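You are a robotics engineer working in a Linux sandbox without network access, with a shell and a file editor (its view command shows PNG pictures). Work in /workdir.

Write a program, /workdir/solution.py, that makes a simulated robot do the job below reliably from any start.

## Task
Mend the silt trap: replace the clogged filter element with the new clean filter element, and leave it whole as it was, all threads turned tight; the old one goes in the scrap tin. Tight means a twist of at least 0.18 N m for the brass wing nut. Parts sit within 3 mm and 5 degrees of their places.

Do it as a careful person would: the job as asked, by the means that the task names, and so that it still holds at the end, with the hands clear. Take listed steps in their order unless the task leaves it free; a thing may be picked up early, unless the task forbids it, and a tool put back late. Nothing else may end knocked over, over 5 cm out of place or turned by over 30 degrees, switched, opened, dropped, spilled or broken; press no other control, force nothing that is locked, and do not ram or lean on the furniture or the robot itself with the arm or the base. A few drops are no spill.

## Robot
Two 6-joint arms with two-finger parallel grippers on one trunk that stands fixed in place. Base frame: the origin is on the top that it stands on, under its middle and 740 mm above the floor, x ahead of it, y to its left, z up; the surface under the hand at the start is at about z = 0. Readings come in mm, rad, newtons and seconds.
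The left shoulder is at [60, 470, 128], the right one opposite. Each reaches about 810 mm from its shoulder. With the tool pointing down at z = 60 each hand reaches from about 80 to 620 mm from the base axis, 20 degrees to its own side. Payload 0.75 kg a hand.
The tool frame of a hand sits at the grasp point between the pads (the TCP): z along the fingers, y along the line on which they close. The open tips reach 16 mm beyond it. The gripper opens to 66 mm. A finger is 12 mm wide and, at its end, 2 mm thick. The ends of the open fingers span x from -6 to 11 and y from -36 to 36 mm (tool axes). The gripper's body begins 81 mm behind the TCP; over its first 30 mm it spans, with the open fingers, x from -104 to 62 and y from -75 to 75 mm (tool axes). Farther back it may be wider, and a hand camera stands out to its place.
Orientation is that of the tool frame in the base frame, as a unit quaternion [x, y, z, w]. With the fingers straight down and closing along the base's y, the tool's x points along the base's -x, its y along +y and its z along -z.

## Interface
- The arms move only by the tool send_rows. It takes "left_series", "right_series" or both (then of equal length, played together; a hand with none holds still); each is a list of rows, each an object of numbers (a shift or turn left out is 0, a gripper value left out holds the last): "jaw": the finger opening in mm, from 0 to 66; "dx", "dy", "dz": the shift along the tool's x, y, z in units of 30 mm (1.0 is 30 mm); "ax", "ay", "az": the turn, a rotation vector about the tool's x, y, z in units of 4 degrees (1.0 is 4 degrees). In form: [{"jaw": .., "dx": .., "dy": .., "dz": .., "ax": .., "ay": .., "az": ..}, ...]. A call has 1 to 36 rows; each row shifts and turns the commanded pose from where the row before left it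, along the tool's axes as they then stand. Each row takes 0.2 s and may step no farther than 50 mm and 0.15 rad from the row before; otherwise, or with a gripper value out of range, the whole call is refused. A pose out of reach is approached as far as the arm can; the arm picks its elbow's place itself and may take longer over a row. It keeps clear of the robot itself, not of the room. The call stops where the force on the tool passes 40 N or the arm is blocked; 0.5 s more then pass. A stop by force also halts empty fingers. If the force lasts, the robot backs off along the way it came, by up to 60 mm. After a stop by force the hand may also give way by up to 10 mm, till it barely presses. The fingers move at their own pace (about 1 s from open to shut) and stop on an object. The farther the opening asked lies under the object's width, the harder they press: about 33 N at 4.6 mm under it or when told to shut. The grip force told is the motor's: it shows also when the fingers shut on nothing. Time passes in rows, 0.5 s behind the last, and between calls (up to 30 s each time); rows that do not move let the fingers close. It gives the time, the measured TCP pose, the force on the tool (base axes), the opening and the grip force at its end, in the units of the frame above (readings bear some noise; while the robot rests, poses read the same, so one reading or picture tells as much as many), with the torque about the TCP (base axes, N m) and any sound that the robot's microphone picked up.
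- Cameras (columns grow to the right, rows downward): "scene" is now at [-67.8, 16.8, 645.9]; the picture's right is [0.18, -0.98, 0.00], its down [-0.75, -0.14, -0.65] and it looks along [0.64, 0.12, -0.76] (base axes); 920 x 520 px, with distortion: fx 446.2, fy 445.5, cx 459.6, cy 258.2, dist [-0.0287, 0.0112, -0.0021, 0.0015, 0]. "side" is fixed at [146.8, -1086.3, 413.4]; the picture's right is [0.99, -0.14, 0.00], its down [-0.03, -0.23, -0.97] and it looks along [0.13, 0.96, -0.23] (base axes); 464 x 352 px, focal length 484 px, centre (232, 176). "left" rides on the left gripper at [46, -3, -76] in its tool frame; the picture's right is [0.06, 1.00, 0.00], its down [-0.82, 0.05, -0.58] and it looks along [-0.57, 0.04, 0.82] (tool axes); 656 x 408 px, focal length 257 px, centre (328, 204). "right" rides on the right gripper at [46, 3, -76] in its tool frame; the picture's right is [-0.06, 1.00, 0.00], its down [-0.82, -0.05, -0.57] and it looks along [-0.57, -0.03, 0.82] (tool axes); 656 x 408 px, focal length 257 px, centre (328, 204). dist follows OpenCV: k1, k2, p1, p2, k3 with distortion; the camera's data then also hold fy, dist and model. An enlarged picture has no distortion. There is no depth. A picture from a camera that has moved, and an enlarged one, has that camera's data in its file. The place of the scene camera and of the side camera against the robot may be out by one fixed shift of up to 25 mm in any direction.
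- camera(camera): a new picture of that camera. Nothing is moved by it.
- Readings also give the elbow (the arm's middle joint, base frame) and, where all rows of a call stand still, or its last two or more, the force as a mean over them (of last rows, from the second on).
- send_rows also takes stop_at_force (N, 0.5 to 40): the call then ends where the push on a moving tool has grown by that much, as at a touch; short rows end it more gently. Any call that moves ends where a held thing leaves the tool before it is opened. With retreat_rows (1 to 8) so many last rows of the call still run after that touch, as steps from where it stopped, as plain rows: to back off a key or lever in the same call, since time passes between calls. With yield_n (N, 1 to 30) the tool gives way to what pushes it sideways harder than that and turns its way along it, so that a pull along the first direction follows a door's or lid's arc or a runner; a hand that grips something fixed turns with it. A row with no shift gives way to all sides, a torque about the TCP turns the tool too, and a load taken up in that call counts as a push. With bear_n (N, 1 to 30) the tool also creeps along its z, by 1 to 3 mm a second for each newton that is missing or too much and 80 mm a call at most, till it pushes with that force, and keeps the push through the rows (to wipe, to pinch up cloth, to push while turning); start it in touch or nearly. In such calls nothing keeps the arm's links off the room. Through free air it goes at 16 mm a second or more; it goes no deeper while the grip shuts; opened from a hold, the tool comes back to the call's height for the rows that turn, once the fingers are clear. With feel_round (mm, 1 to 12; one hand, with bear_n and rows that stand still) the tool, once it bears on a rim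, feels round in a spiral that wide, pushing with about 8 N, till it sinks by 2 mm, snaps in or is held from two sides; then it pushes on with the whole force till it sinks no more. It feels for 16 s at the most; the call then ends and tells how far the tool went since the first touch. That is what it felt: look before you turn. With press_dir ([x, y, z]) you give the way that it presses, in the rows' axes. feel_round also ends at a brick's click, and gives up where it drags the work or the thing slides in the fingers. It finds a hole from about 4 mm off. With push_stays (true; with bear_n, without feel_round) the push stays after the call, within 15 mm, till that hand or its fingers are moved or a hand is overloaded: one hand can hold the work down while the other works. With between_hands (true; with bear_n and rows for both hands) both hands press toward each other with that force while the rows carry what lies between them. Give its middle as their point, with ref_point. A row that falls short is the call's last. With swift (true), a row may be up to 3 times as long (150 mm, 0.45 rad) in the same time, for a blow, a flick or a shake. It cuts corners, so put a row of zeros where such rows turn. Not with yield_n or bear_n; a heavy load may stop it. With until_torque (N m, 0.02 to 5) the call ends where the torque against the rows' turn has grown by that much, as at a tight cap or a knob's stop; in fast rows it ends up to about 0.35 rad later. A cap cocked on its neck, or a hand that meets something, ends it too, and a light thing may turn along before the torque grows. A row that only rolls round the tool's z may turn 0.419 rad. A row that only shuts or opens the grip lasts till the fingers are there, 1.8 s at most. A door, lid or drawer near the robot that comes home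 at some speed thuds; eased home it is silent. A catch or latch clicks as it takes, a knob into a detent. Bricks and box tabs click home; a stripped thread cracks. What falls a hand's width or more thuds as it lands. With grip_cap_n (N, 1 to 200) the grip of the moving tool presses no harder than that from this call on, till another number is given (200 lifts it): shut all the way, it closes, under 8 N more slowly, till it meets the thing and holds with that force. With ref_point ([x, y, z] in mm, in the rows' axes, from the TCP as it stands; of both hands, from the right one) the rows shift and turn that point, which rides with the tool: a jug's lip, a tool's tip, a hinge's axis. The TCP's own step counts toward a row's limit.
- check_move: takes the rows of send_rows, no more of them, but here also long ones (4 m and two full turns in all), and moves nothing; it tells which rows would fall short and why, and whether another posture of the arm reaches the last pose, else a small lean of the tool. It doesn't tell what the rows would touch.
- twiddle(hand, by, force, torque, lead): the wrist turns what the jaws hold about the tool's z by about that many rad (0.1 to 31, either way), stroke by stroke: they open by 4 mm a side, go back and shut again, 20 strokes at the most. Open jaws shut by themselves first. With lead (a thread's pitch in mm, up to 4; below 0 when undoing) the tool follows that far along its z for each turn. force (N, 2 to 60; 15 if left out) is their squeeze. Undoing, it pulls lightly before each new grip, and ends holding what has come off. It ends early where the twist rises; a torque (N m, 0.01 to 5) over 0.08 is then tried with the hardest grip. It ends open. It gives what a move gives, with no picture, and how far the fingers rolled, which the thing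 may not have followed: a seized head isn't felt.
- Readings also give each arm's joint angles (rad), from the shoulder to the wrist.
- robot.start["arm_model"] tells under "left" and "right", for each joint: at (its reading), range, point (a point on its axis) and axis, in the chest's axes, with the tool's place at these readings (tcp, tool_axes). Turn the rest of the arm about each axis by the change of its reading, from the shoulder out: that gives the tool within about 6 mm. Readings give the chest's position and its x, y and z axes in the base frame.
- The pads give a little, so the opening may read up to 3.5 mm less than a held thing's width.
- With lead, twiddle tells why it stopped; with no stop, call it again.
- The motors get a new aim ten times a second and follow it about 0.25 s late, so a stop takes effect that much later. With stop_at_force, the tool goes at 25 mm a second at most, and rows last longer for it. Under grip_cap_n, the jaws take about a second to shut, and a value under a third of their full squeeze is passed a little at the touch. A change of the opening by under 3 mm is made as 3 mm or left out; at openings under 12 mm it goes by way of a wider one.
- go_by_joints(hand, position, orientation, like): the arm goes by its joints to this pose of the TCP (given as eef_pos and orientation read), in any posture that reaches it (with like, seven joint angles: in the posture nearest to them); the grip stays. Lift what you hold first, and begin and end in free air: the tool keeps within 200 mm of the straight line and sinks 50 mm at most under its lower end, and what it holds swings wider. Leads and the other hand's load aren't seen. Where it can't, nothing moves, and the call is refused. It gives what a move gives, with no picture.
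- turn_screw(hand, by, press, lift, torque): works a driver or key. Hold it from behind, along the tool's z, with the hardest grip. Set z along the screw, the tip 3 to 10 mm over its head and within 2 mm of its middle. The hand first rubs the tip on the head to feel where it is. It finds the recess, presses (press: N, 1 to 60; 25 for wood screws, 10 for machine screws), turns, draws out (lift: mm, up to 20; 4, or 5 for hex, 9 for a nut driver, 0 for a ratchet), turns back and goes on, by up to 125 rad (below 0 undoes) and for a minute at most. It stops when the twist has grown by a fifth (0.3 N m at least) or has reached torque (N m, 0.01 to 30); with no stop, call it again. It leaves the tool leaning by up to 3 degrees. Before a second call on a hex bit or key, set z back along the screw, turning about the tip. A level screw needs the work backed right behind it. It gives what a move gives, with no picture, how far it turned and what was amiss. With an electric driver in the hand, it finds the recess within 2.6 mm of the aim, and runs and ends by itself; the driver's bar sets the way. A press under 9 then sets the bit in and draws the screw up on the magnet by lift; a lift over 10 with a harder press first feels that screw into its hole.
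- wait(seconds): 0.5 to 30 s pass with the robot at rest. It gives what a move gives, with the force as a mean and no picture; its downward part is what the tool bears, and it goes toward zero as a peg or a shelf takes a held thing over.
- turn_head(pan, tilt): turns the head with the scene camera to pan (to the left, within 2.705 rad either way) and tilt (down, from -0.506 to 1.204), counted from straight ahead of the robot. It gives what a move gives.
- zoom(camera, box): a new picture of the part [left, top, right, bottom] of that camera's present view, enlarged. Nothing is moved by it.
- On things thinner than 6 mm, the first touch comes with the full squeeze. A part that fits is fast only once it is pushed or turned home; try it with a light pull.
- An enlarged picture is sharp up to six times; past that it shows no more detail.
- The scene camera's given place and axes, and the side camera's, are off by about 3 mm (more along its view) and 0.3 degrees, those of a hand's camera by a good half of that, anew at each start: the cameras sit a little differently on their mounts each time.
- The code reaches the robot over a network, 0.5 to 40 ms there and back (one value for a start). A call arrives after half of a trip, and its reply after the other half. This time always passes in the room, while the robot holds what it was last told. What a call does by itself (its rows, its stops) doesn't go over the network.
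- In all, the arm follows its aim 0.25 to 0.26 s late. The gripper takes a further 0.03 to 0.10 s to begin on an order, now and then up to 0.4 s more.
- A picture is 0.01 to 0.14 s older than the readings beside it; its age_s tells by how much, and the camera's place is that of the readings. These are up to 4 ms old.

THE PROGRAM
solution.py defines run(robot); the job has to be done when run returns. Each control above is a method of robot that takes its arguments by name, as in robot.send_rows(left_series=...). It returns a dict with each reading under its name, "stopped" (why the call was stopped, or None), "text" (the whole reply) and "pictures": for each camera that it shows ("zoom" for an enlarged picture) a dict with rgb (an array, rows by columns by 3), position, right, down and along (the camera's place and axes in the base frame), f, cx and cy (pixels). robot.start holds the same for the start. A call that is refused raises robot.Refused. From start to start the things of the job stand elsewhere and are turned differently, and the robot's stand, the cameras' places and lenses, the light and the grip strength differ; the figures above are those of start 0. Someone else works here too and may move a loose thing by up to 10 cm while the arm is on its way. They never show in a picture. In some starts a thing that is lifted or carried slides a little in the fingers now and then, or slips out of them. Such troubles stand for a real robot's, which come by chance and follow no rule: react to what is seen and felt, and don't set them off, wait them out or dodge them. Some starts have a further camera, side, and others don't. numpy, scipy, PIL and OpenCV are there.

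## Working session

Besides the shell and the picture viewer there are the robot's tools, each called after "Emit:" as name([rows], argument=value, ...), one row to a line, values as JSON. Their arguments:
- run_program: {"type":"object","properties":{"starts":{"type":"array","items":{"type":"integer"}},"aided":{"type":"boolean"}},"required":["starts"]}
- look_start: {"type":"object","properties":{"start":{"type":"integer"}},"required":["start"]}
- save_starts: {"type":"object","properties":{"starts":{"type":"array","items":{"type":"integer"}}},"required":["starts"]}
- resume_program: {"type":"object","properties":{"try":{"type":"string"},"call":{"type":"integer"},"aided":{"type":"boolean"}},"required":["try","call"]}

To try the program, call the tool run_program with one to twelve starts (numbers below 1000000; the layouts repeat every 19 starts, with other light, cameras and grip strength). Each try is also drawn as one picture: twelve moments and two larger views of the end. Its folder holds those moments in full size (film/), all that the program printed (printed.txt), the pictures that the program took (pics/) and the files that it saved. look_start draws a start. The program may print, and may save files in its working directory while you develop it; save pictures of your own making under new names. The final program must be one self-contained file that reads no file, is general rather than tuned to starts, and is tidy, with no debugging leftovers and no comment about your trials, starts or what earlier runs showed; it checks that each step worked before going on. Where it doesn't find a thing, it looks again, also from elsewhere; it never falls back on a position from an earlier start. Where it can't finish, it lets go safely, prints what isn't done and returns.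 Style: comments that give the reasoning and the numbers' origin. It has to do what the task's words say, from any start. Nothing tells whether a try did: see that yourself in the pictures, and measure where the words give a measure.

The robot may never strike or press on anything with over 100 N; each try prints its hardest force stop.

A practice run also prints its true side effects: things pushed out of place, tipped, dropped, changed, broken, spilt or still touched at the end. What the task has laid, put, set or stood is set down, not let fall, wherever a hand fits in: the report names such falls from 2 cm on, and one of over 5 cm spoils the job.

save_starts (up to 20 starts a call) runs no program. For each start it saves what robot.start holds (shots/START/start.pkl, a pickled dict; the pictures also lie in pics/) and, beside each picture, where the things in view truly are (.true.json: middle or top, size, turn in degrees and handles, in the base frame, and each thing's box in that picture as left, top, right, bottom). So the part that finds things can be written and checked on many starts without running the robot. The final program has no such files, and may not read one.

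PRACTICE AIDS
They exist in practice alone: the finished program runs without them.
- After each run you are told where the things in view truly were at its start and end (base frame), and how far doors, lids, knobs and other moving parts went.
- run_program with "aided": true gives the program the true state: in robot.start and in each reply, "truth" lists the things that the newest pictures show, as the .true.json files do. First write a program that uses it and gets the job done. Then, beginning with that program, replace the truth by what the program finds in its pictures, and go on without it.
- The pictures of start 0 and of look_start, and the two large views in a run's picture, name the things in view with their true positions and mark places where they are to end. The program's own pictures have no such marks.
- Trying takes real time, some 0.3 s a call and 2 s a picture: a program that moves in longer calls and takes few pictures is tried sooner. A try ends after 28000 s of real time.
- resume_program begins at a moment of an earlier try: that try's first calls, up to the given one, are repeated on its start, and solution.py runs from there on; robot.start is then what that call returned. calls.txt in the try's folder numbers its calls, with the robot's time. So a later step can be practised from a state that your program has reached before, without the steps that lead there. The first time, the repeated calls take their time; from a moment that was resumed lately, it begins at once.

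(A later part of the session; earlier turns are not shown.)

```bash
cd /workdir && ls && wc -l src/*.py && cat build.sh && cat src/a_geo.py src/b_things.py
```

```text
build.sh
dev
main.py
mont.py
pics
runs
shots
solution.py
src
src_v1
src_v2
start0
   86 src/a_geo.py
  171 src/b_things.py
  196 src/c_vis.py
  221 src/d_arm.py
  699 src/e_job.py
   73 src/z_debug.py
 1446 total
#!/bin/bash
# build.sh [debug]
cd /workdir/src; cat a_geo.py b_things.py c_vis.py d_arm.py e_job.py > /workdir/main.py
if [ "$1" = debug ]; then cat /workdir/main.py z_debug.py > /workdir/solution.py; else cp /workdir/main.py /workdir/solution.py; fi
cd /workdir; python3 -c "import solution"
"""Mend the silt trap: put the clean filter element in place of the clogged one.

The trap is a stack on an upright rod: element, pressure disc, bowl, wing nut. The program
  1. finds the trap, its board, the tin and the clean element with the head camera,
  2. calibrates each arm by looking at the trap from several sides,
  3. undoes the nut, sets nut, bowl and disc aside and puts the old element in the tin,
  4. stacks the clean element, disc, bowl and nut on the rod and turns the nut tight.
Things are measured by fitting their edges to a picture, anew before and after every grip.
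Lengths are in mm and angles in rad; a pose is a 4 x 4 matrix in the base frame.
"""
import contextlib
import functools
import itertools

import cv2
import numpy as np
from scipy.optimize import least_squares
from scipy.spatial.transform import Rotation


class Trouble(Exception):
    """A step has not worked. Whoever catches this looks again, or gives up."""


# ---------------------------------------------------------------------------- geometry

inv = np.linalg.inv
rad = np.radians
DOWN = np.diag([-1.0, 1.0, -1.0, 1.0])  # fingers straight down, hand camera looking along +x


def shift(x=0.0, y=0.0, z=0.0):
    pose = np.eye(4)
    pose[:3, 3] = x, y, z
    return pose


def turn(x=0.0, y=0.0, z=0.0):
    pose = np.eye(4)
    pose[:3, :3] = cv2.Rodrigues(np.array([x, y, z], float))[0]
    return pose


def twist(values):
    return shift(*values[:3]) @ turn(*values[3:])


def rotvec(pose):
    return Rotation.from_matrix(pose[:3, :3]).as_rotvec()


def difference(goal, pose):
    """The shift and the turn, in base axes, that take a pose to the goal."""
    return np.r_[goal[:3, 3] - pose[:3, 3], rotvec(goal @ inv(pose))]


def apply(pose, points):
    return np.asarray(points, float) @ pose[:3, :3].T + pose[:3, 3]


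def unit(vectors):
    return vectors / np.maximum(np.linalg.norm(vectors, axis=-1, keepdims=True), 1e-9)


def wrap(angle, period=2 * np.pi):
    return (angle + period / 2) % period - period / 2


def heading(pose):
    """The turn about the upright, told by the y axis, which is level in every pose used here."""
    return np.arctan2(-pose[0, 1], pose[1, 1])


def is_upright(pose):
    return pose[2, 2] > 0.7


def apart(a, b):
    """The level distance between the origins of two poses."""
    return np.hypot(*(a - b)[:2, 3])


def grid(*axes):
    return np.array(list(itertools.product(*axes)), float)


# ---------------------------------------------------------------------------- the things
# An edge is a row of points, each with the edge's direction there. All sizes were measured on
# the things themselves, in enlarged pictures taken from several sides.

BOARD_TOP, TIN_FLOOR, PLATE_TOP, ROD_TOP = 9.0, 13.0, 17.0, 151.0
LYING = turn(y=np.pi / 2)  # a round part on its side, its top toward +x


def segment(a, b, count):
    a, b = np.array(a, float), np.array(b, float)
    along = 0.04 + 0.92 * (np.arange(count)[:, None] + 0.5) / count  # corners are rounded
    return np.c_[a + (b - a) * along, np.tile(unit(b - a), (count, 1))]


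def ring(radius, z, count, x=0.0, y=0.0):
    angle = (np.arange(count) + 0.5) * 2 * np.pi / count
    cos, sin = np.cos(angle), np.sin(angle)
    return np.c_[x + radius * cos, y + radius * sin, np.full(count, z), -sin, cos, 0 * angle]


def rectangle(x0, x1, y0, y1, z, spacing):
    corners = np.array([(x0, y0, z), (x0, y1, z), (x1, y1, z), (x1, y0, z), (x0, y0, z)])
    return np.vstack([segment(a, b, int(np.linalg.norm(b - a) / spacing) + 1)
                      for a, b in zip(corners, corners[1:])])


def in_cylinder(points, radius, z0, z1):
    x, y, z = np.moveaxis(points, -1, 0)
    return (x * x + y * y < radius ** 2) & (z > z0) & (z < z1)


def in_head(points):
    """The trap's cup, its two pipes and its rod."""
    x, y, z = np.moveaxis(points, -1, 0)
    pipes = (abs(x) < 14) & (abs(y) < 86) & (z > 19) & (z < 46)
    return pipes | in_cylinder(points, 35, 17, 57) | in_cylinder(points, 3, 57, ROD_TOP)


def in_nut(points):
    x, y, z = np.moveaxis(points, -1, 0)
    y = abs(y)
    wings = ((abs(x) < 2) & (y < 20.6) & (z > np.maximum(2.3, 2.5 + 1.33 * (y - 16)))
             & (z < np.minimum(19.2, 11 + 1.23 * (y - 7.5))))
    return wings | in_cylinder(points, 7.7, 0.5, 11)


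def in_tin(points):
    side = np.maximum(abs(points[..., 0]), abs(points[..., 1]))
    return (side > 57.3) & (side < 59.3) & (points[..., 2] < 28.5)


def nut_edges():
    wing = [(8.3, 1.8), (15.9, 2.5), (22, 10.15), (21.1, 19.7), (14.15, 19.7), (8, 12.1)]
    edges = [ring(8.1, 11.2, 32), ring(8.45, 0.9, 32), ring(3.37, 11.1, 16)]
    for side in (-1, 1):
        edges += [segment((x, side * y0, z0), (x, side * y1, z1), 5)
                  for x in (-2.16, 2.16) for (y0, z0), (y1, z1) in zip(wing, wing[1:])]
        edges += [segment((-2.16, side * y, z), (2.16, side * y, z), 3) for y, z in wing[1:5]]
    return edges


def tin_edges():
    """The straight stretches of the rim, outside and inside, and of the foot."""
    return [segment(*apply(turn(z=yaw), [(x, -52, z), (x, 52, z)]), 24)
            for yaw in np.arange(4) * np.pi / 2 for x, z in ((59.8, 29.5), (57.1, 29.5), (59.8, 1))]


def head_edges():
    """The base plate, its label and its four bolts."""
    return [rectangle(-55.1, 55.1, -85.2, 85.2, 13.2, 5), rectangle(-52.1, -39.9, -35.1, 35.1, 17.4, 4),
            *(ring(5.55, 18.5, 12, x, y) for x, y in grid((-42, 42), (-72, 72)))]


class Thing:
    """A thing's shape in its own frame (z up from its foot), and where it was last seen.

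    solid tells which points lie in it; it is a little smaller than the thing, so that it hides
    the far edges only. wall is (radius, from z, to z) of a round wall, whose outline depends on
    where it is seen from. tint tells from Lab values which pixels may be its own. rounding is
    how far from its true place an edge may show, as the light falls on it.
    """

    def __init__(self, name, radius, height, edges, solid=None, wall=None, tint=None, rounding=0.35):
        self.name, self.radius, self.height, self.rounding = name, radius, height, rounding
        self.lines, self.wall, self.tint = np.vstack(edges), wall, tint
        self.solid = solid or (lambda points: np.zeros(points.shape[:-1], bool))
        self.half_width = self.lines[:, 0].max()  # along x: the height of its axis when it lies
        self.pose = None

    def edges(self, eye):
        if self.wall is None:
            return self.lines
        radius, z0, z1 = self.wall
        towards = np.arctan2(eye[1], eye[0])
        aside = np.arccos(min(1.0, radius / np.hypot(*eye[:2])))
        sides = radius * np.array([(np.cos(a), np.sin(a)) for a in (towards - aside, towards + aside)])
        return np.vstack([self.lines, *(segment((x, y, z0), (x, y, z1), int((z1 - z0) / 3.5)) for x, y in sides)])

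    def middle(self, pose):
        return apply(pose, (0, 0, self.height / 2))

    def rest(self, pose):
        """Note that the thing is at rest there. It counts as level, whatever small lean it has."""
        level = turn(z=heading(pose)) if is_upright(pose) else turn(z=np.arctan2(pose[1, 2], pose[0, 2])) @ LYING
        self.pose = shift(*self.middle(pose)) @ level @ shift(z=-self.height / 2)


class Part(Thing):
    """A part of the stack. seat is the height of its foot in the trap; hold is how far over its
    foot the fingertips take it, and width is what the gripper reads then. gates are the heights
    of its foot at which, on the way down, a hole meets the rod or the spigot."""

    def __init__(self, *shape, seat, hold, width, gates=(ROD_TOP,), **more):
        super().__init__(*shape, **more)
        self.seat, self.hold, self.width, self.gates = seat, hold, width, gates


def element(name, tint):
    caps = [ring(21.5, z, count) for z, count in ((0.4, 60), (4, 36), (54, 36), (57.6, 60))]
    edges = caps + [ring(8.3, z, 24) for z in (0.8, 57.2)]
    return Part(name, 21.5, 58, edges, lambda p: in_cylinder(p, 20.7, 0.9, 57.1), wall=(21.5, 2, 56),
                tint=tint, seat=49, hold=30, width=42.1, gates=(ROD_TOP, 62))


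def blue(light, a, b):
    return b < -12


def make_things():
    closed = [*head_edges(), ring(28.9, 127, 72)]
    return dict(
        board=Thing("board", 0, 0, [rectangle(-150, 150, -380, 380, BOARD_TOP, 12)]),
        head=Thing("trap", 35, ROD_TOP, head_edges(), in_head),
        closed=Thing("trap", 35, 180, closed, lambda p: in_head(p) | in_cylinder(p, 28.2, 57, 126.5)
                     | in_nut(p - (0, 0, 131)), wall=(29.3, 62, 120), tint=blue),
        tin=Thing("scrap tin", 60, 30, tin_edges(), in_tin, rounding=1.0,
                  tint=lambda light, a, b: (a > 25) & (b < 1.1 * a)),
        clean=element("clean element", lambda light, a, b: (light > 30) & (a > -4) & (np.hypot(a, b) < 22)),
        old=element("clogged element", lambda light, a, b: (light < 55) & (a > 1) & (b > 4) & (b < 30)),
        disc=Part("pressure disc", 17.4, 12.5, [ring(17.4, 0, 60), ring(17.4, 12.5, 60), ring(3.35, 10.8, 24)],
                  lambda p: in_cylinder(p, 16.9, 0.5, 12.2) & ~in_cylinder(p, 4.5, 9, 14), wall=(17.7, 1, 12),
                  tint=lambda light, a, b: (a > 25) & (b > 25), seat=107, hold=3, width=35.1),
        bowl=Part("bowl", 29.2, 82, [ring(28.9, 78, 60), ring(29.2, 0.1, 60), ring(9.8, 81.7, 30), ring(3.95, 82.2, 24)],
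                  lambda p: in_cylinder(p, 28.2, 0.5, 77.5) | in_cylinder(p, 9, 70, 81), wall=(29.15, 2, 76),
                  tint=blue, seat=49, hold=48, width=57.2, gates=(ROD_TOP, 120, 73)),
        nut=Part("wing nut", 22, 20, nut_edges(), in_nut, seat=131, hold=4, width=42.7,
                 tint=lambda light, a, b: (b > 18) & (a > -2) & (a < 0.45 * b)))


# The fingertips in the tool frame: their middle lies a little off the wrist's axis.
TIPS = np.array([2.7, 0.0, 15.6])
OPEN = 66.0


def fingers(opening):
    """The two fingers in the tool frame: the edges of their last 14 mm, and their bulk."""
    edges = []
    for side in (-1, 1):
        near, far = (TIPS + (x, side * opening / 2, 0) for x in (5, -5))
        outer = near + (0, side * 1.6, 0)
        edges += [segment(near, far, 10), segment(near, outer, 3),
                  segment(outer, outer + (2.5, side * 7.4, -14), 16), segment(far, far + (-2.4, 0, -14), 12)]

    def bulk(points):
        back, out = TIPS[2] - points[..., 2], abs(points[..., 1]) - opening / 2
        return ((back > -1) & (back < 90) & (abs(points[..., 0] - TIPS[0]) < 6 + 0.22 * back)
                & (out > -0.3) & (out < 3 + 0.55 * back))

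    return Thing("fingers", 0, 0, edges), bulk
```

```bash
cd /workdir && cat src/c_vis.py
```

```text
# ---------------------------------------------------------------------------- seeing

SPREAD = 4  # px: how far an edge may lie from a trial pose and still count for it
SIGHT_LINE = np.r_[np.arange(1, 20.0), np.arange(20, 260, 2.5)]  # mm toward the camera


def camera_pose(picture):
    pose = shift(*picture["position"])
    pose[:3, :3] = Rotation.from_matrix(np.c_[picture["right"], picture["down"], picture["along"]]).as_matrix()
    return pose


def zoom_box(picture, pose, points):
    """The box of a camera's view that holds the points; all of the view if there are none."""
    size = np.array(picture["rgb"].shape[1::-1], float)
    if points is None:
        return [0, 0, *size]
    local = apply(inv(pose), points)
    pixels = (picture["cx"], picture["cy"]) + picture["f"] * local[:, :2] / np.maximum(local[:, 2:], 10)
    low, high = np.clip(pixels.min(0), 0, size), np.clip(pixels.max(0), 0, size)
    half = size * np.clip(0.54 * max((high - low) / size), 1 / 12, 1 / 2)  # sharp up to six times
    middle = np.clip((low + high) / 2, half, size - half)
    return [*(middle - half), *(middle + half)]


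class View:
    """An enlarged (so undistorted) picture, the camera's pose and what may hide things in it.

    For a hand camera, tool is the pose of its hand as the picture was taken.
    """

    def __init__(self, picture, pose, screens=(), tool=None):
        self.pose, self.screens, self.tool = pose, list(screens), tool
        self.f, self.centre = picture["f"], np.array([picture["cx"], picture["cy"]])
        self.size = np.array(picture["rgb"].shape[1::-1])
        self.colour = cv2.cvtColor(np.float32(picture["rgb"]) / 255, cv2.COLOR_RGB2Lab)
        # Lightness counts less than hue, since shadows have edges too.
        self.lab = cv2.GaussianBlur(self.colour * np.float32([0.7, 1, 1]), (0, 0), 0.8)

    def project(self, local):
        return self.centre + self.f * local[..., :2] / np.maximum(local[..., 2:], 1)

    def pixels(self, points):
        return self.project(apply(inv(self.pose), points))

    def shows(self, pixels):
        return ((pixels > 2) & (pixels < self.size - 2)).all(-1)

    @staticmethod
    def sample(image, pixels):
        pixels = np.float32(pixels - 0.5)
        return cv2.remap(image, pixels[..., 0], pixels[..., 1], cv2.INTER_LINEAR, borderMode=cv2.BORDER_REPLICATE)

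    def gradients(self, blur):
        """The products xx, xy and yy of the colour gradient."""
        smooth = cv2.GaussianBlur(self.lab, (0, 0), blur)
        dx, dy = cv2.Sobel(smooth, -1, 1, 0) / 8, cv2.Sobel(smooth, -1, 0, 1) / 8
        return (dx * dx).sum(2), (dx * dy).sum(2), (dy * dy).sum(2)

    def edge_maps(self):
        """For twelve directions: from 0 to 1, how clear an edge lies across it near each pixel."""
        xx, xy, yy = self.gradients(SPREAD / 3)
        energy = xx + yy + 1e-6
        strength = np.sqrt(energy) / (np.sqrt(energy) + 1.5)
        disc = cv2.getStructuringElement(cv2.MORPH_ELLIPSE, (2 * SPREAD + 1,) * 2)
        maps = []
        for angle in np.arange(12) * np.pi / 12:
            cos, sin = np.cos(angle), np.sin(angle)
            share = np.clip((cos * cos * xx + 2 * cos * sin * xy + sin * sin * yy) / energy, 0, 1)
            maps.append(cv2.GaussianBlur(cv2.dilate(np.float32(share ** 6 * strength), disc), (0, 0), SPREAD / 2))
        return np.array(maps)

    def outline(self, thing, pose):
        """The thing's edge points that nothing hides: their places and directions."""
        eye = self.pose[:3, 3]
        edges = thing.edges(apply(inv(pose), eye))
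        points, directions = apply(pose, edges[:, :3]), edges[:, 3:] @ pose[:3, :3].T
        lines = points[:, None] + unit(eye - points)[:, None] * SIGHT_LINE[:, None]
        free = ~thing.solid(apply(inv(pose), lines)).any(1)
        for owner, solid, place in self.screens:
            if owner is not thing:
                free &= ~solid(apply(inv(place), lines)).any(1)
        return points[free], directions[free]

    def normals(self, points, directions):
        return unit(self.pixels(points + 0.05 * directions) - self.pixels(points))[:, ::-1] * (1, -1)

    def scores(self, points, directions, shifts):
        """How well the outline lies on edges of the picture, for each of the shifts."""
        normals = self.normals(points, directions)
        which = np.rint(np.arctan2(normals[:, 1], normals[:, 0]) * 12 / np.pi).astype(int) % 12
        local = np.float32(apply(inv(self.pose), points) + (shifts @ self.pose[:3, :3])[:, None])
        pixels = self.project(local).astype(int)
        inside = self.shows(pixels)
        pixels[~inside] = 0
        return np.where(inside, self.edge_maps[which, pixels[..., 1], pixels[..., 0]], 0.2).mean(1)

    def nearest_edges(self, points, directions, window):
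        """Across each outline point, the likeliest edge: its pixel, its normal and a weight."""
        pixels, normals = self.pixels(points), self.normals(points, directions)
        steps = np.arange(-window - 1, window + 1.01, 0.5)
        across = pixels[:, None] + steps[:, None] * normals[:, None]
        along = (normals[:, ::-1] * (1, -1))[:, None]
        profile = np.mean([self.sample(self.lab, across + side * along) for side in (-1.5, 0, 1.5)], 0)
        slope = np.linalg.norm(profile[:, 2:] - profile[:, :-2], axis=2)
        before, here, after, steps = slope[:, :-2], slope[:, 1:-1], slope[:, 2:], steps[2:-2]
        merit = (here >= after) * (here > before) * here / (here + 4) * np.exp(-(steps / window) ** 2)
        best = np.arange(len(points)), merit.argmax(1)
        curve = np.minimum(before[best] - 2 * here[best] + after[best], -1e-6)
        found = self.shows(pixels) & (merit[best] > 0)
        offset = np.where(found, steps[best[1]] + 0.25 * (before[best] - after[best]) / curve, 0)
        return pixels + offset[:, None] * normals, normals, found * np.clip((here[best] - 1) / 3, 0, 1)


def fit(view, thing, guesses, reach, doubt, depth=0.0, frame=None):
    """The thing's pose in a view, and the share of its outline that lies on edges there.

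    Each guess is tried within reach across the line of sight and within depth along it; the best
    are refined. doubt is how far a guess may be out, as three shifts and three turns about the
    axes of frame (the base's axes, at the thing's middle, if there is none).
    """
    trials = []
    for guess in guesses:
        points, directions = view.outline(thing, guess)
        if len(points) < 20:
            continue
        sight = apply(guess, thing.lines[:, :3].mean(0)) - view.pose[:3, 3]
        distance = np.linalg.norm(sight)
        step = 0.8 * SPREAD * distance / view.f
        stride = step * distance / max(np.ptp(points, axis=0))
        across = unit(np.cross(view.pose[:3, 1], sight))
        axes = np.array([across, np.cross(unit(sight), across), unit(sight)])
        lateral, deep = (np.arange(-n, n + 1) for n in (int(reach / step + 0.5), int(depth / stride + 0.5)))
        shifts = np.stack(np.meshgrid(lateral * step, lateral * step, deep * stride), -1).reshape(-1, 3) @ axes
        scores = view.scores(points[::2], directions[::2], shifts)
        trials.append((scores.max(), guess, shifts[scores.argmax()], distance))
    trials.sort(key=lambda trial: -trial[0])
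    fits = [refine(view, thing, *trial[1:], np.array(doubt), frame) for trial in trials[:3]]
    return max(fits, key=lambda result: result[1], default=(guesses[0], 0.0))


def refine(view, thing, guess, offset, distance, doubt, frame):
    frame = shift(*thing.middle(guess)) if frame is None else frame
    values = np.r_[offset @ frame[:3, :3], 0, 0, 0]
    per_mm = view.f / distance
    share = 0.0
    for window in (10, 6, 4, 3, 2):
        points, directions = view.outline(thing, frame @ twist(values) @ inv(frame) @ guess)
        if view.shows(view.pixels(points)).sum() < 20:
            return guess, 0.0
        window *= max(1.0, per_mm / 4)
        hits, normals, weights = view.nearest_edges(points, directions, window)
        local = apply(inv(frame @ twist(values)), points)

        def misses(values):
            return ((view.pixels(apply(frame @ twist(values), local)) - hits) * normals).sum(1)

        def residuals(values):
            # Far-off edges belong to something else and fade out. Errors of the shape are common
            # to neighbouring points, so a single point is trusted to 1 mm only.
            miss = misses(values)
            return np.r_[weights * miss / np.hypot(1, 3 * miss / window) / max(per_mm, 1.0), values / doubt]

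        values = least_squares(residuals, values, x_scale=(1, 1, 1, 0.02, 0.02, 0.02), max_nfev=8).x
        on_edge = (abs(misses(values)) < max(0.9, thing.rounding * per_mm)) & (weights > 0.3)
        # About 60 % of a thing's edges face the camera. A scrap of them would fit anywhere.
        share = on_edge.sum() / max(view.shows(hits).sum(), 0.4 * len(thing.lines))
    return frame @ twist(values) @ inv(frame) @ guess, share


def likely_places(view, thing, known, near):
    """Places where something compact of the thing's colour shows, the clear and near ones first."""
    hidden = np.zeros(view.size[::-1], np.uint8)
    for other in known:
        cv2.fillConvexPoly(hidden, cv2.convexHull(np.int32(view.pixels(apply(other.pose, other.lines[:, :3])))), 1)
    blur = 0.7 * thing.radius * view.f / view.pose[2, 3]
    xx, xy, yy = (cv2.GaussianBlur(product * (1 - hidden), (0, 0), blur) for product in view.gradients(0.5))
    # A straight edge has gradients in one direction only, a compact thing in all.
    compact = np.sqrt(np.maximum(xx + yy - np.hypot(xx - yy, 2 * xy), 0))
    tinted = cv2.GaussianBlur(np.float32(thing.tint(*np.moveaxis(view.colour, -1, 0))) * (1 - hidden), (0, 0), blur)
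    # All of the bench that the hands can work on, short of the robot's own feet.
    places = grid(np.arange(-20, 520, 4), np.arange(-520, 521, 4), [BOARD_TOP + thing.height / 2])
    places = places[np.all([np.hypot(*(places[:, :2] - (x, y)).T) > r for x, y, r, _ in ROBOT_POSTS], 0)]
    pixels = view.pixels(places)
    places, pixels = places[view.shows(pixels)], pixels[view.shows(pixels)].astype(int)
    heat = (compact * tinted)[pixels[:, 1], pixels[:, 0]]
    if near is not None:
        heat /= 1 + (np.linalg.norm(places - near, axis=1) / 100) ** 2
    least = 0.05 * heat.max(initial=0)
    while heat.max(initial=0) > least:
        place = places[heat.argmax()]
        yield place[:2]
        heat[np.linalg.norm(places - place, axis=1) < 30 + thing.radius] = 0
```

```bash
cd /workdir && cat src/d_arm.py
```

```text
# ---------------------------------------------------------------------------- an arm

JOINTS = [0, 1, 3, 4, 5, 6]  # the readings hold a seventh joint that this arm lacks
STIFFNESS = np.array([170, 110, 200, 85, 85, 40.0])  # N m/rad, from torque against lag
ROLL_LIMIT = 2.9  # the last joint's range, less what calibration and lag may add
# The mast, its foot and the arms' feet as upright posts: x, y, radius, top.
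ROBOT_POSTS = [(-5, 0, 28, 700), (0, 0, 52, 30),
               *((60, y, *size) for y in (-470, 470) for size in ((105, 30), (68, 170)))]


class Link:
    """The robot, and its newest readings."""

    def __init__(self, robot):
        self.robot, self.readings = robot, robot.start

    def call(self, control, **arguments):
        try:
            reply = getattr(self.robot, control)(**arguments)
        except self.robot.Refused as refusal:
            raise Trouble(f"{control} was refused: {refusal}")
        if "left_eef_pos" in reply:
            self.readings = reply
        return reply

    def zoom(self, camera, pose, points):
        box = zoom_box(self.robot.start["pictures"][camera], pose, points)
        return self.call("zoom", camera=camera, box=[float(edge) for edge in box])["pictures"]["zoom"]


class Arm:
    """Kinematics and motion of one arm.

    The joints' readings are off by fixed angles (offset, found by calibration); all angles and
    poses here include them. The joints are soft and sticky, so each is commanded past its goal by
    the width of its friction band, and the readings then tell what is left to trim.
    """

    def __init__(self, link, name):
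        self.link, self.name = link, name
        start = link.robot.start
        model = start["arm_model"][name]
        shoulder, elbow, wrist, tcp = np.array([*np.array(model["point"])[[1, 3, 5]], model["tcp"]])
        self.shoulder = shoulder + start["chest position"]
        self.upper, self.fore, self.hand = np.linalg.norm([elbow - shoulder, wrist - elbow, tcp - wrist], axis=1)
        self.crank = model["at"][3] - np.arccos(unit(elbow - shoulder) @ unit(wrist - elbow))
        self.sense = model["axis"][0][2]  # the arms are mirror images
        self.span = np.hypot(self.upper + self.fore * np.cos(0.3), self.fore * np.sin(0.3))  # elbow bent a little
        self.limits = np.array(model["range"])[JOINTS].T + [[0.1], [-0.1]]
        self.offset = np.zeros(6)
        self.anchor()
        self.told_mount = inv(self.pose) @ camera_pose(start["pictures"][name])
        self.mount = self.told_mount
        self.load = self.held = None  # the part in the hand, and its pose in the tool frame

    def frames(self, q):
        steps = (shift(*self.shoulder) @ turn(z=self.sense * q[0]), turn(y=q[1] + self.crank),
                 shift(z=self.upper) @ turn(y=q[2] - self.crank), shift(z=self.fore) @ turn(z=self.sense * q[3]),
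                 turn(y=q[4]), turn(z=self.sense * q[5]), shift(z=self.hand))
        return np.array(list(itertools.accumulate(steps, np.matmul)))

    def forward(self, q):
        return self.frames(q)[-1]

    def jacobian(self, q, point=-1):
        frames = self.frames(q)
        axes = np.array([f[:3, 1] if j in (1, 2, 4) else self.sense * f[:3, 2] for j, f in enumerate(frames[:6])])
        return np.c_[np.cross(axes, frames[point, :3, 3] - frames[:6, :3, 3]), axes].T

    def inverse(self, pose):
        """The joint angles for a tool pose, elbow up and wrist bent down; None if out of reach."""
        x, y, z = apply(pose, (0, 0, -self.hand)) - self.shoulder
        out, distance = np.hypot(x, y), np.linalg.norm((x, y, z))
        if distance > self.span or out < 150:
            return None
        bend = np.arccos((distance ** 2 - self.upper ** 2 - self.fore ** 2) / (2 * self.upper * self.fore))
        lean = np.arctan2(out, z) - np.arctan2(self.fore * np.sin(bend), self.upper + self.fore * np.cos(bend))
        wrist = (turn(z=np.arctan2(y, x)) @ turn(y=lean + bend)).T @ pose
        return np.array([self.sense * np.arctan2(y, x), lean - self.crank, bend + self.crank,
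                         self.sense * np.arctan2(wrist[1, 2], wrist[0, 2]), np.arccos(np.clip(wrist[2, 2], -1, 1)),
                         self.sense * np.arctan2(wrist[2, 1], -wrist[2, 0])])

    def reaches(self, pose):
        q = self.inverse(pose)
        return (q is not None and q[4] > 0.3 and abs(q[3]) < 1.6 and abs(q[5]) < ROLL_LIMIT
                and (q - self.offset > self.limits[0]).all() and (q - self.offset < self.limits[1]).all())

    def raised(self, pose, height):
        """The pose lifted to that height, or as near to it as the arm gets."""
        x, y, z = apply(pose, (0, 0, -self.hand)) - self.shoulder
        room = np.sqrt(max((self.span - 1) ** 2 - x * x - y * y, 0)) - z
        return shift(z=max(0, min(height - pose[2, 3], room))) @ pose

    def read(self, name):
        return self.link.readings[f"{self.name}_{name}"]

    @property
    def q(self):
        """The joint angles. They are told to 0.001 rad only, so the TCP's reading refines them."""
        q = np.array(self.read("joint angles"))[JOINTS]
        slopes = self.jacobian(q)[:3] / 0.15
        rest = (self.read("eef_pos") - self.forward(q)[:3, 3]) / 0.15
        return q + np.linalg.solve(slopes.T @ slopes + np.eye(6) / 0.0006 ** 2, slopes.T @ rest) + self.offset

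    @property
    def pose(self):
        return self.forward(self.q)

    def band(self, q):
        """Middle and half width of the lag at which each joint sticks; measured against reach."""
        frames = self.frames(q)
        weight = 0.75 * frames[4, :3, 3] + 0.25 * frames[6, :3, 3]
        shoulder, elbow = (weight - frames[1:3, :3, 3]) @ frames[0, :3, 0]
        middle = np.array([0, 5.5 - 0.058 * shoulder, -0.0236 * elbow, 0, 0, 0]) / 1000
        return middle + self.bias, np.array([2.3, 1.8 + 0.037 * shoulder, 2 + 0.017 * abs(elbow), 3, 4.3, 1.5]) / 1000

    def anchor(self):
        """Work out from the motors' torques where the robot is aiming, as after a stop."""
        q, self.bias = self.q, np.zeros(6)
        force = self.link.readings.get(f"{self.name}_mean force", self.read("ft_force"))
        torques = self.jacobian(q, point=4).T @ np.r_[np.array(force) / 1000, self.read("torque")]
        self.aim = q + self.band(q)[0] - torques / STIFFNESS

    def send(self, aims, **options):
        """Command these joint angles in turn. Returns why the robot stopped, if it did."""
        rows, last = [], self.aim
        for aim in aims:
            step = inv(self.forward(last - self.offset)) @ self.forward(aim - self.offset)
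            rolls = abs(aim - last)[:5].max() < 1e-9
            angle = max(np.linalg.norm(rotvec(step)), abs(aim - last).max())
            count = int(max(np.linalg.norm(step[:3, 3]) / 45, angle / (0.41 if rolls else 0.14))) + 1
            poses = [self.forward(q - self.offset) for q in np.linspace(last, aim, count + 1)]
            for before, after in zip(poses, poses[1:]):
                step = inv(before) @ after
                values = zip(("dx", "dy", "dz", "ax", "ay", "az"), np.r_[step[:3, 3] / 30, rotvec(step) / rad(4)])
                rows.append({key: float(value) for key, value in values if abs(value) > 1e-7})
            last = aim
        for first in range(0, len(rows), 36):
            reply = self.link.call("send_rows", **{f"{self.name}_series": rows[first:first + 36]}, **options)
            if reply["stopped"]:
                self.anchor()
                return reply["stopped"]
        self.aim = last
        return None

    def follow(self, path):
        """Lead each joint along the path by its friction band, then rest it in the band's middle."""
        at, side, aims = self.q, np.zeros(6), []
        for q in path:
            moves = abs(q - at) > 0.0007
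            side = np.where(moves, np.sign(q - at), side)
            middle, half = self.band(q)
            if not aims and abs(q - at).max() > 0.01:
                aims.append(at + middle + side * half)
            at = np.where(moves, q, at)
            aims.append(at + middle + side * half)
        stopped = self.send([*aims, aims[-1], at + middle])
        if stopped:
            raise Trouble(f"the {self.name} arm stopped: {stopped}")
        self.bias += 0.3 * abs(side) * np.clip(at - self.q, -0.008, 0.008)

    def line(self, start, goal, step):
        """Joint angles along a straight line of the TCP; None if a part of it is out of reach."""
        first, last = self.inverse(start), self.inverse(goal)
        if last is None:
            return None
        first = self.q if first is None else first
        count = int(max(np.linalg.norm((goal - start)[:3, 3]) / step, abs(last - first).max() / 0.1)) + 1
        path = []
        for part in np.linspace(0, 1, count + 1)[1:]:
            pose = self.forward(first + part * (last - first))
            pose[:3, 3] = (start + part * (goal - start))[:3, 3]
            path.append(self.inverse(pose))
        return None if any(q is None for q in path) else path

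    def go(self, goal, step=20.0, trims=3):
        """Move straight to the goal, step mm a row."""
        path = self.line(self.pose, goal, step)
        if path is None:
            raise Trouble(f"the {self.name} arm can't reach there")
        self.follow(path)
        self.trim(goal, trims)

    def trim(self, goal, rounds=3):
        """Close in on the goal. A joint that starts again jumps a little, so use as few as will do."""
        tolerance = np.array([0.5, 0.5, 1.0, 0.008, 0.008, 0.008])
        for _ in range(rounds):
            q = self.q
            error = difference(goal, self.forward(q)) / tolerance
            if max(np.hypot(*error[:2]), *abs(error[2:])) < 1:
                return
            slopes, choices = self.jacobian(q) / tolerance[:, None], []
            for big in ([], [2], [0], [0, 2], [1, 2], [0, 1, 2]):
                used, change = [*big, 3, 4, 5], np.zeros(6)
                change[used] = np.linalg.lstsq(slopes[:, used], error, rcond=None)[0]
                choices.append((np.sum((error - slopes @ change) ** 2) + np.sum((0.001 * slopes[:, used]) ** 2), change))
            self.follow([q + min(choices, key=lambda choice: choice[0])[1]])

    def roll(self, angle, step=0.4, rest=0, **options):
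        """Turn the last joint alone; to the left as seen from above, with the fingers down."""
        count = int(abs(angle) / step) + 1
        aims = [self.aim - np.eye(6)[5] * self.sense * angle * (i + 1) / count for i in range(count)]
        return self.send(aims + aims[-1:] * rest, **options)

    @property
    def rolled(self):
        return -self.sense * self.q[5]

    def jaw(self, opening, **options):
        self.link.call("send_rows", **{f"{self.name}_series": [{"jaw": float(opening)}]}, **options)

    def holds(self, part):
        return abs(self.read("grip_width") - part.width) < 4

    def picture(self, points=None):
        """A picture from the hand camera, and the tool's pose as it was taken."""
        picture = self.link.zoom(self.name, self.pose @ self.mount, points)
        q = self.inverse(camera_pose(picture) @ inv(self.told_mount))
        return picture, self.pose if q is None else self.forward(q + self.offset)
```

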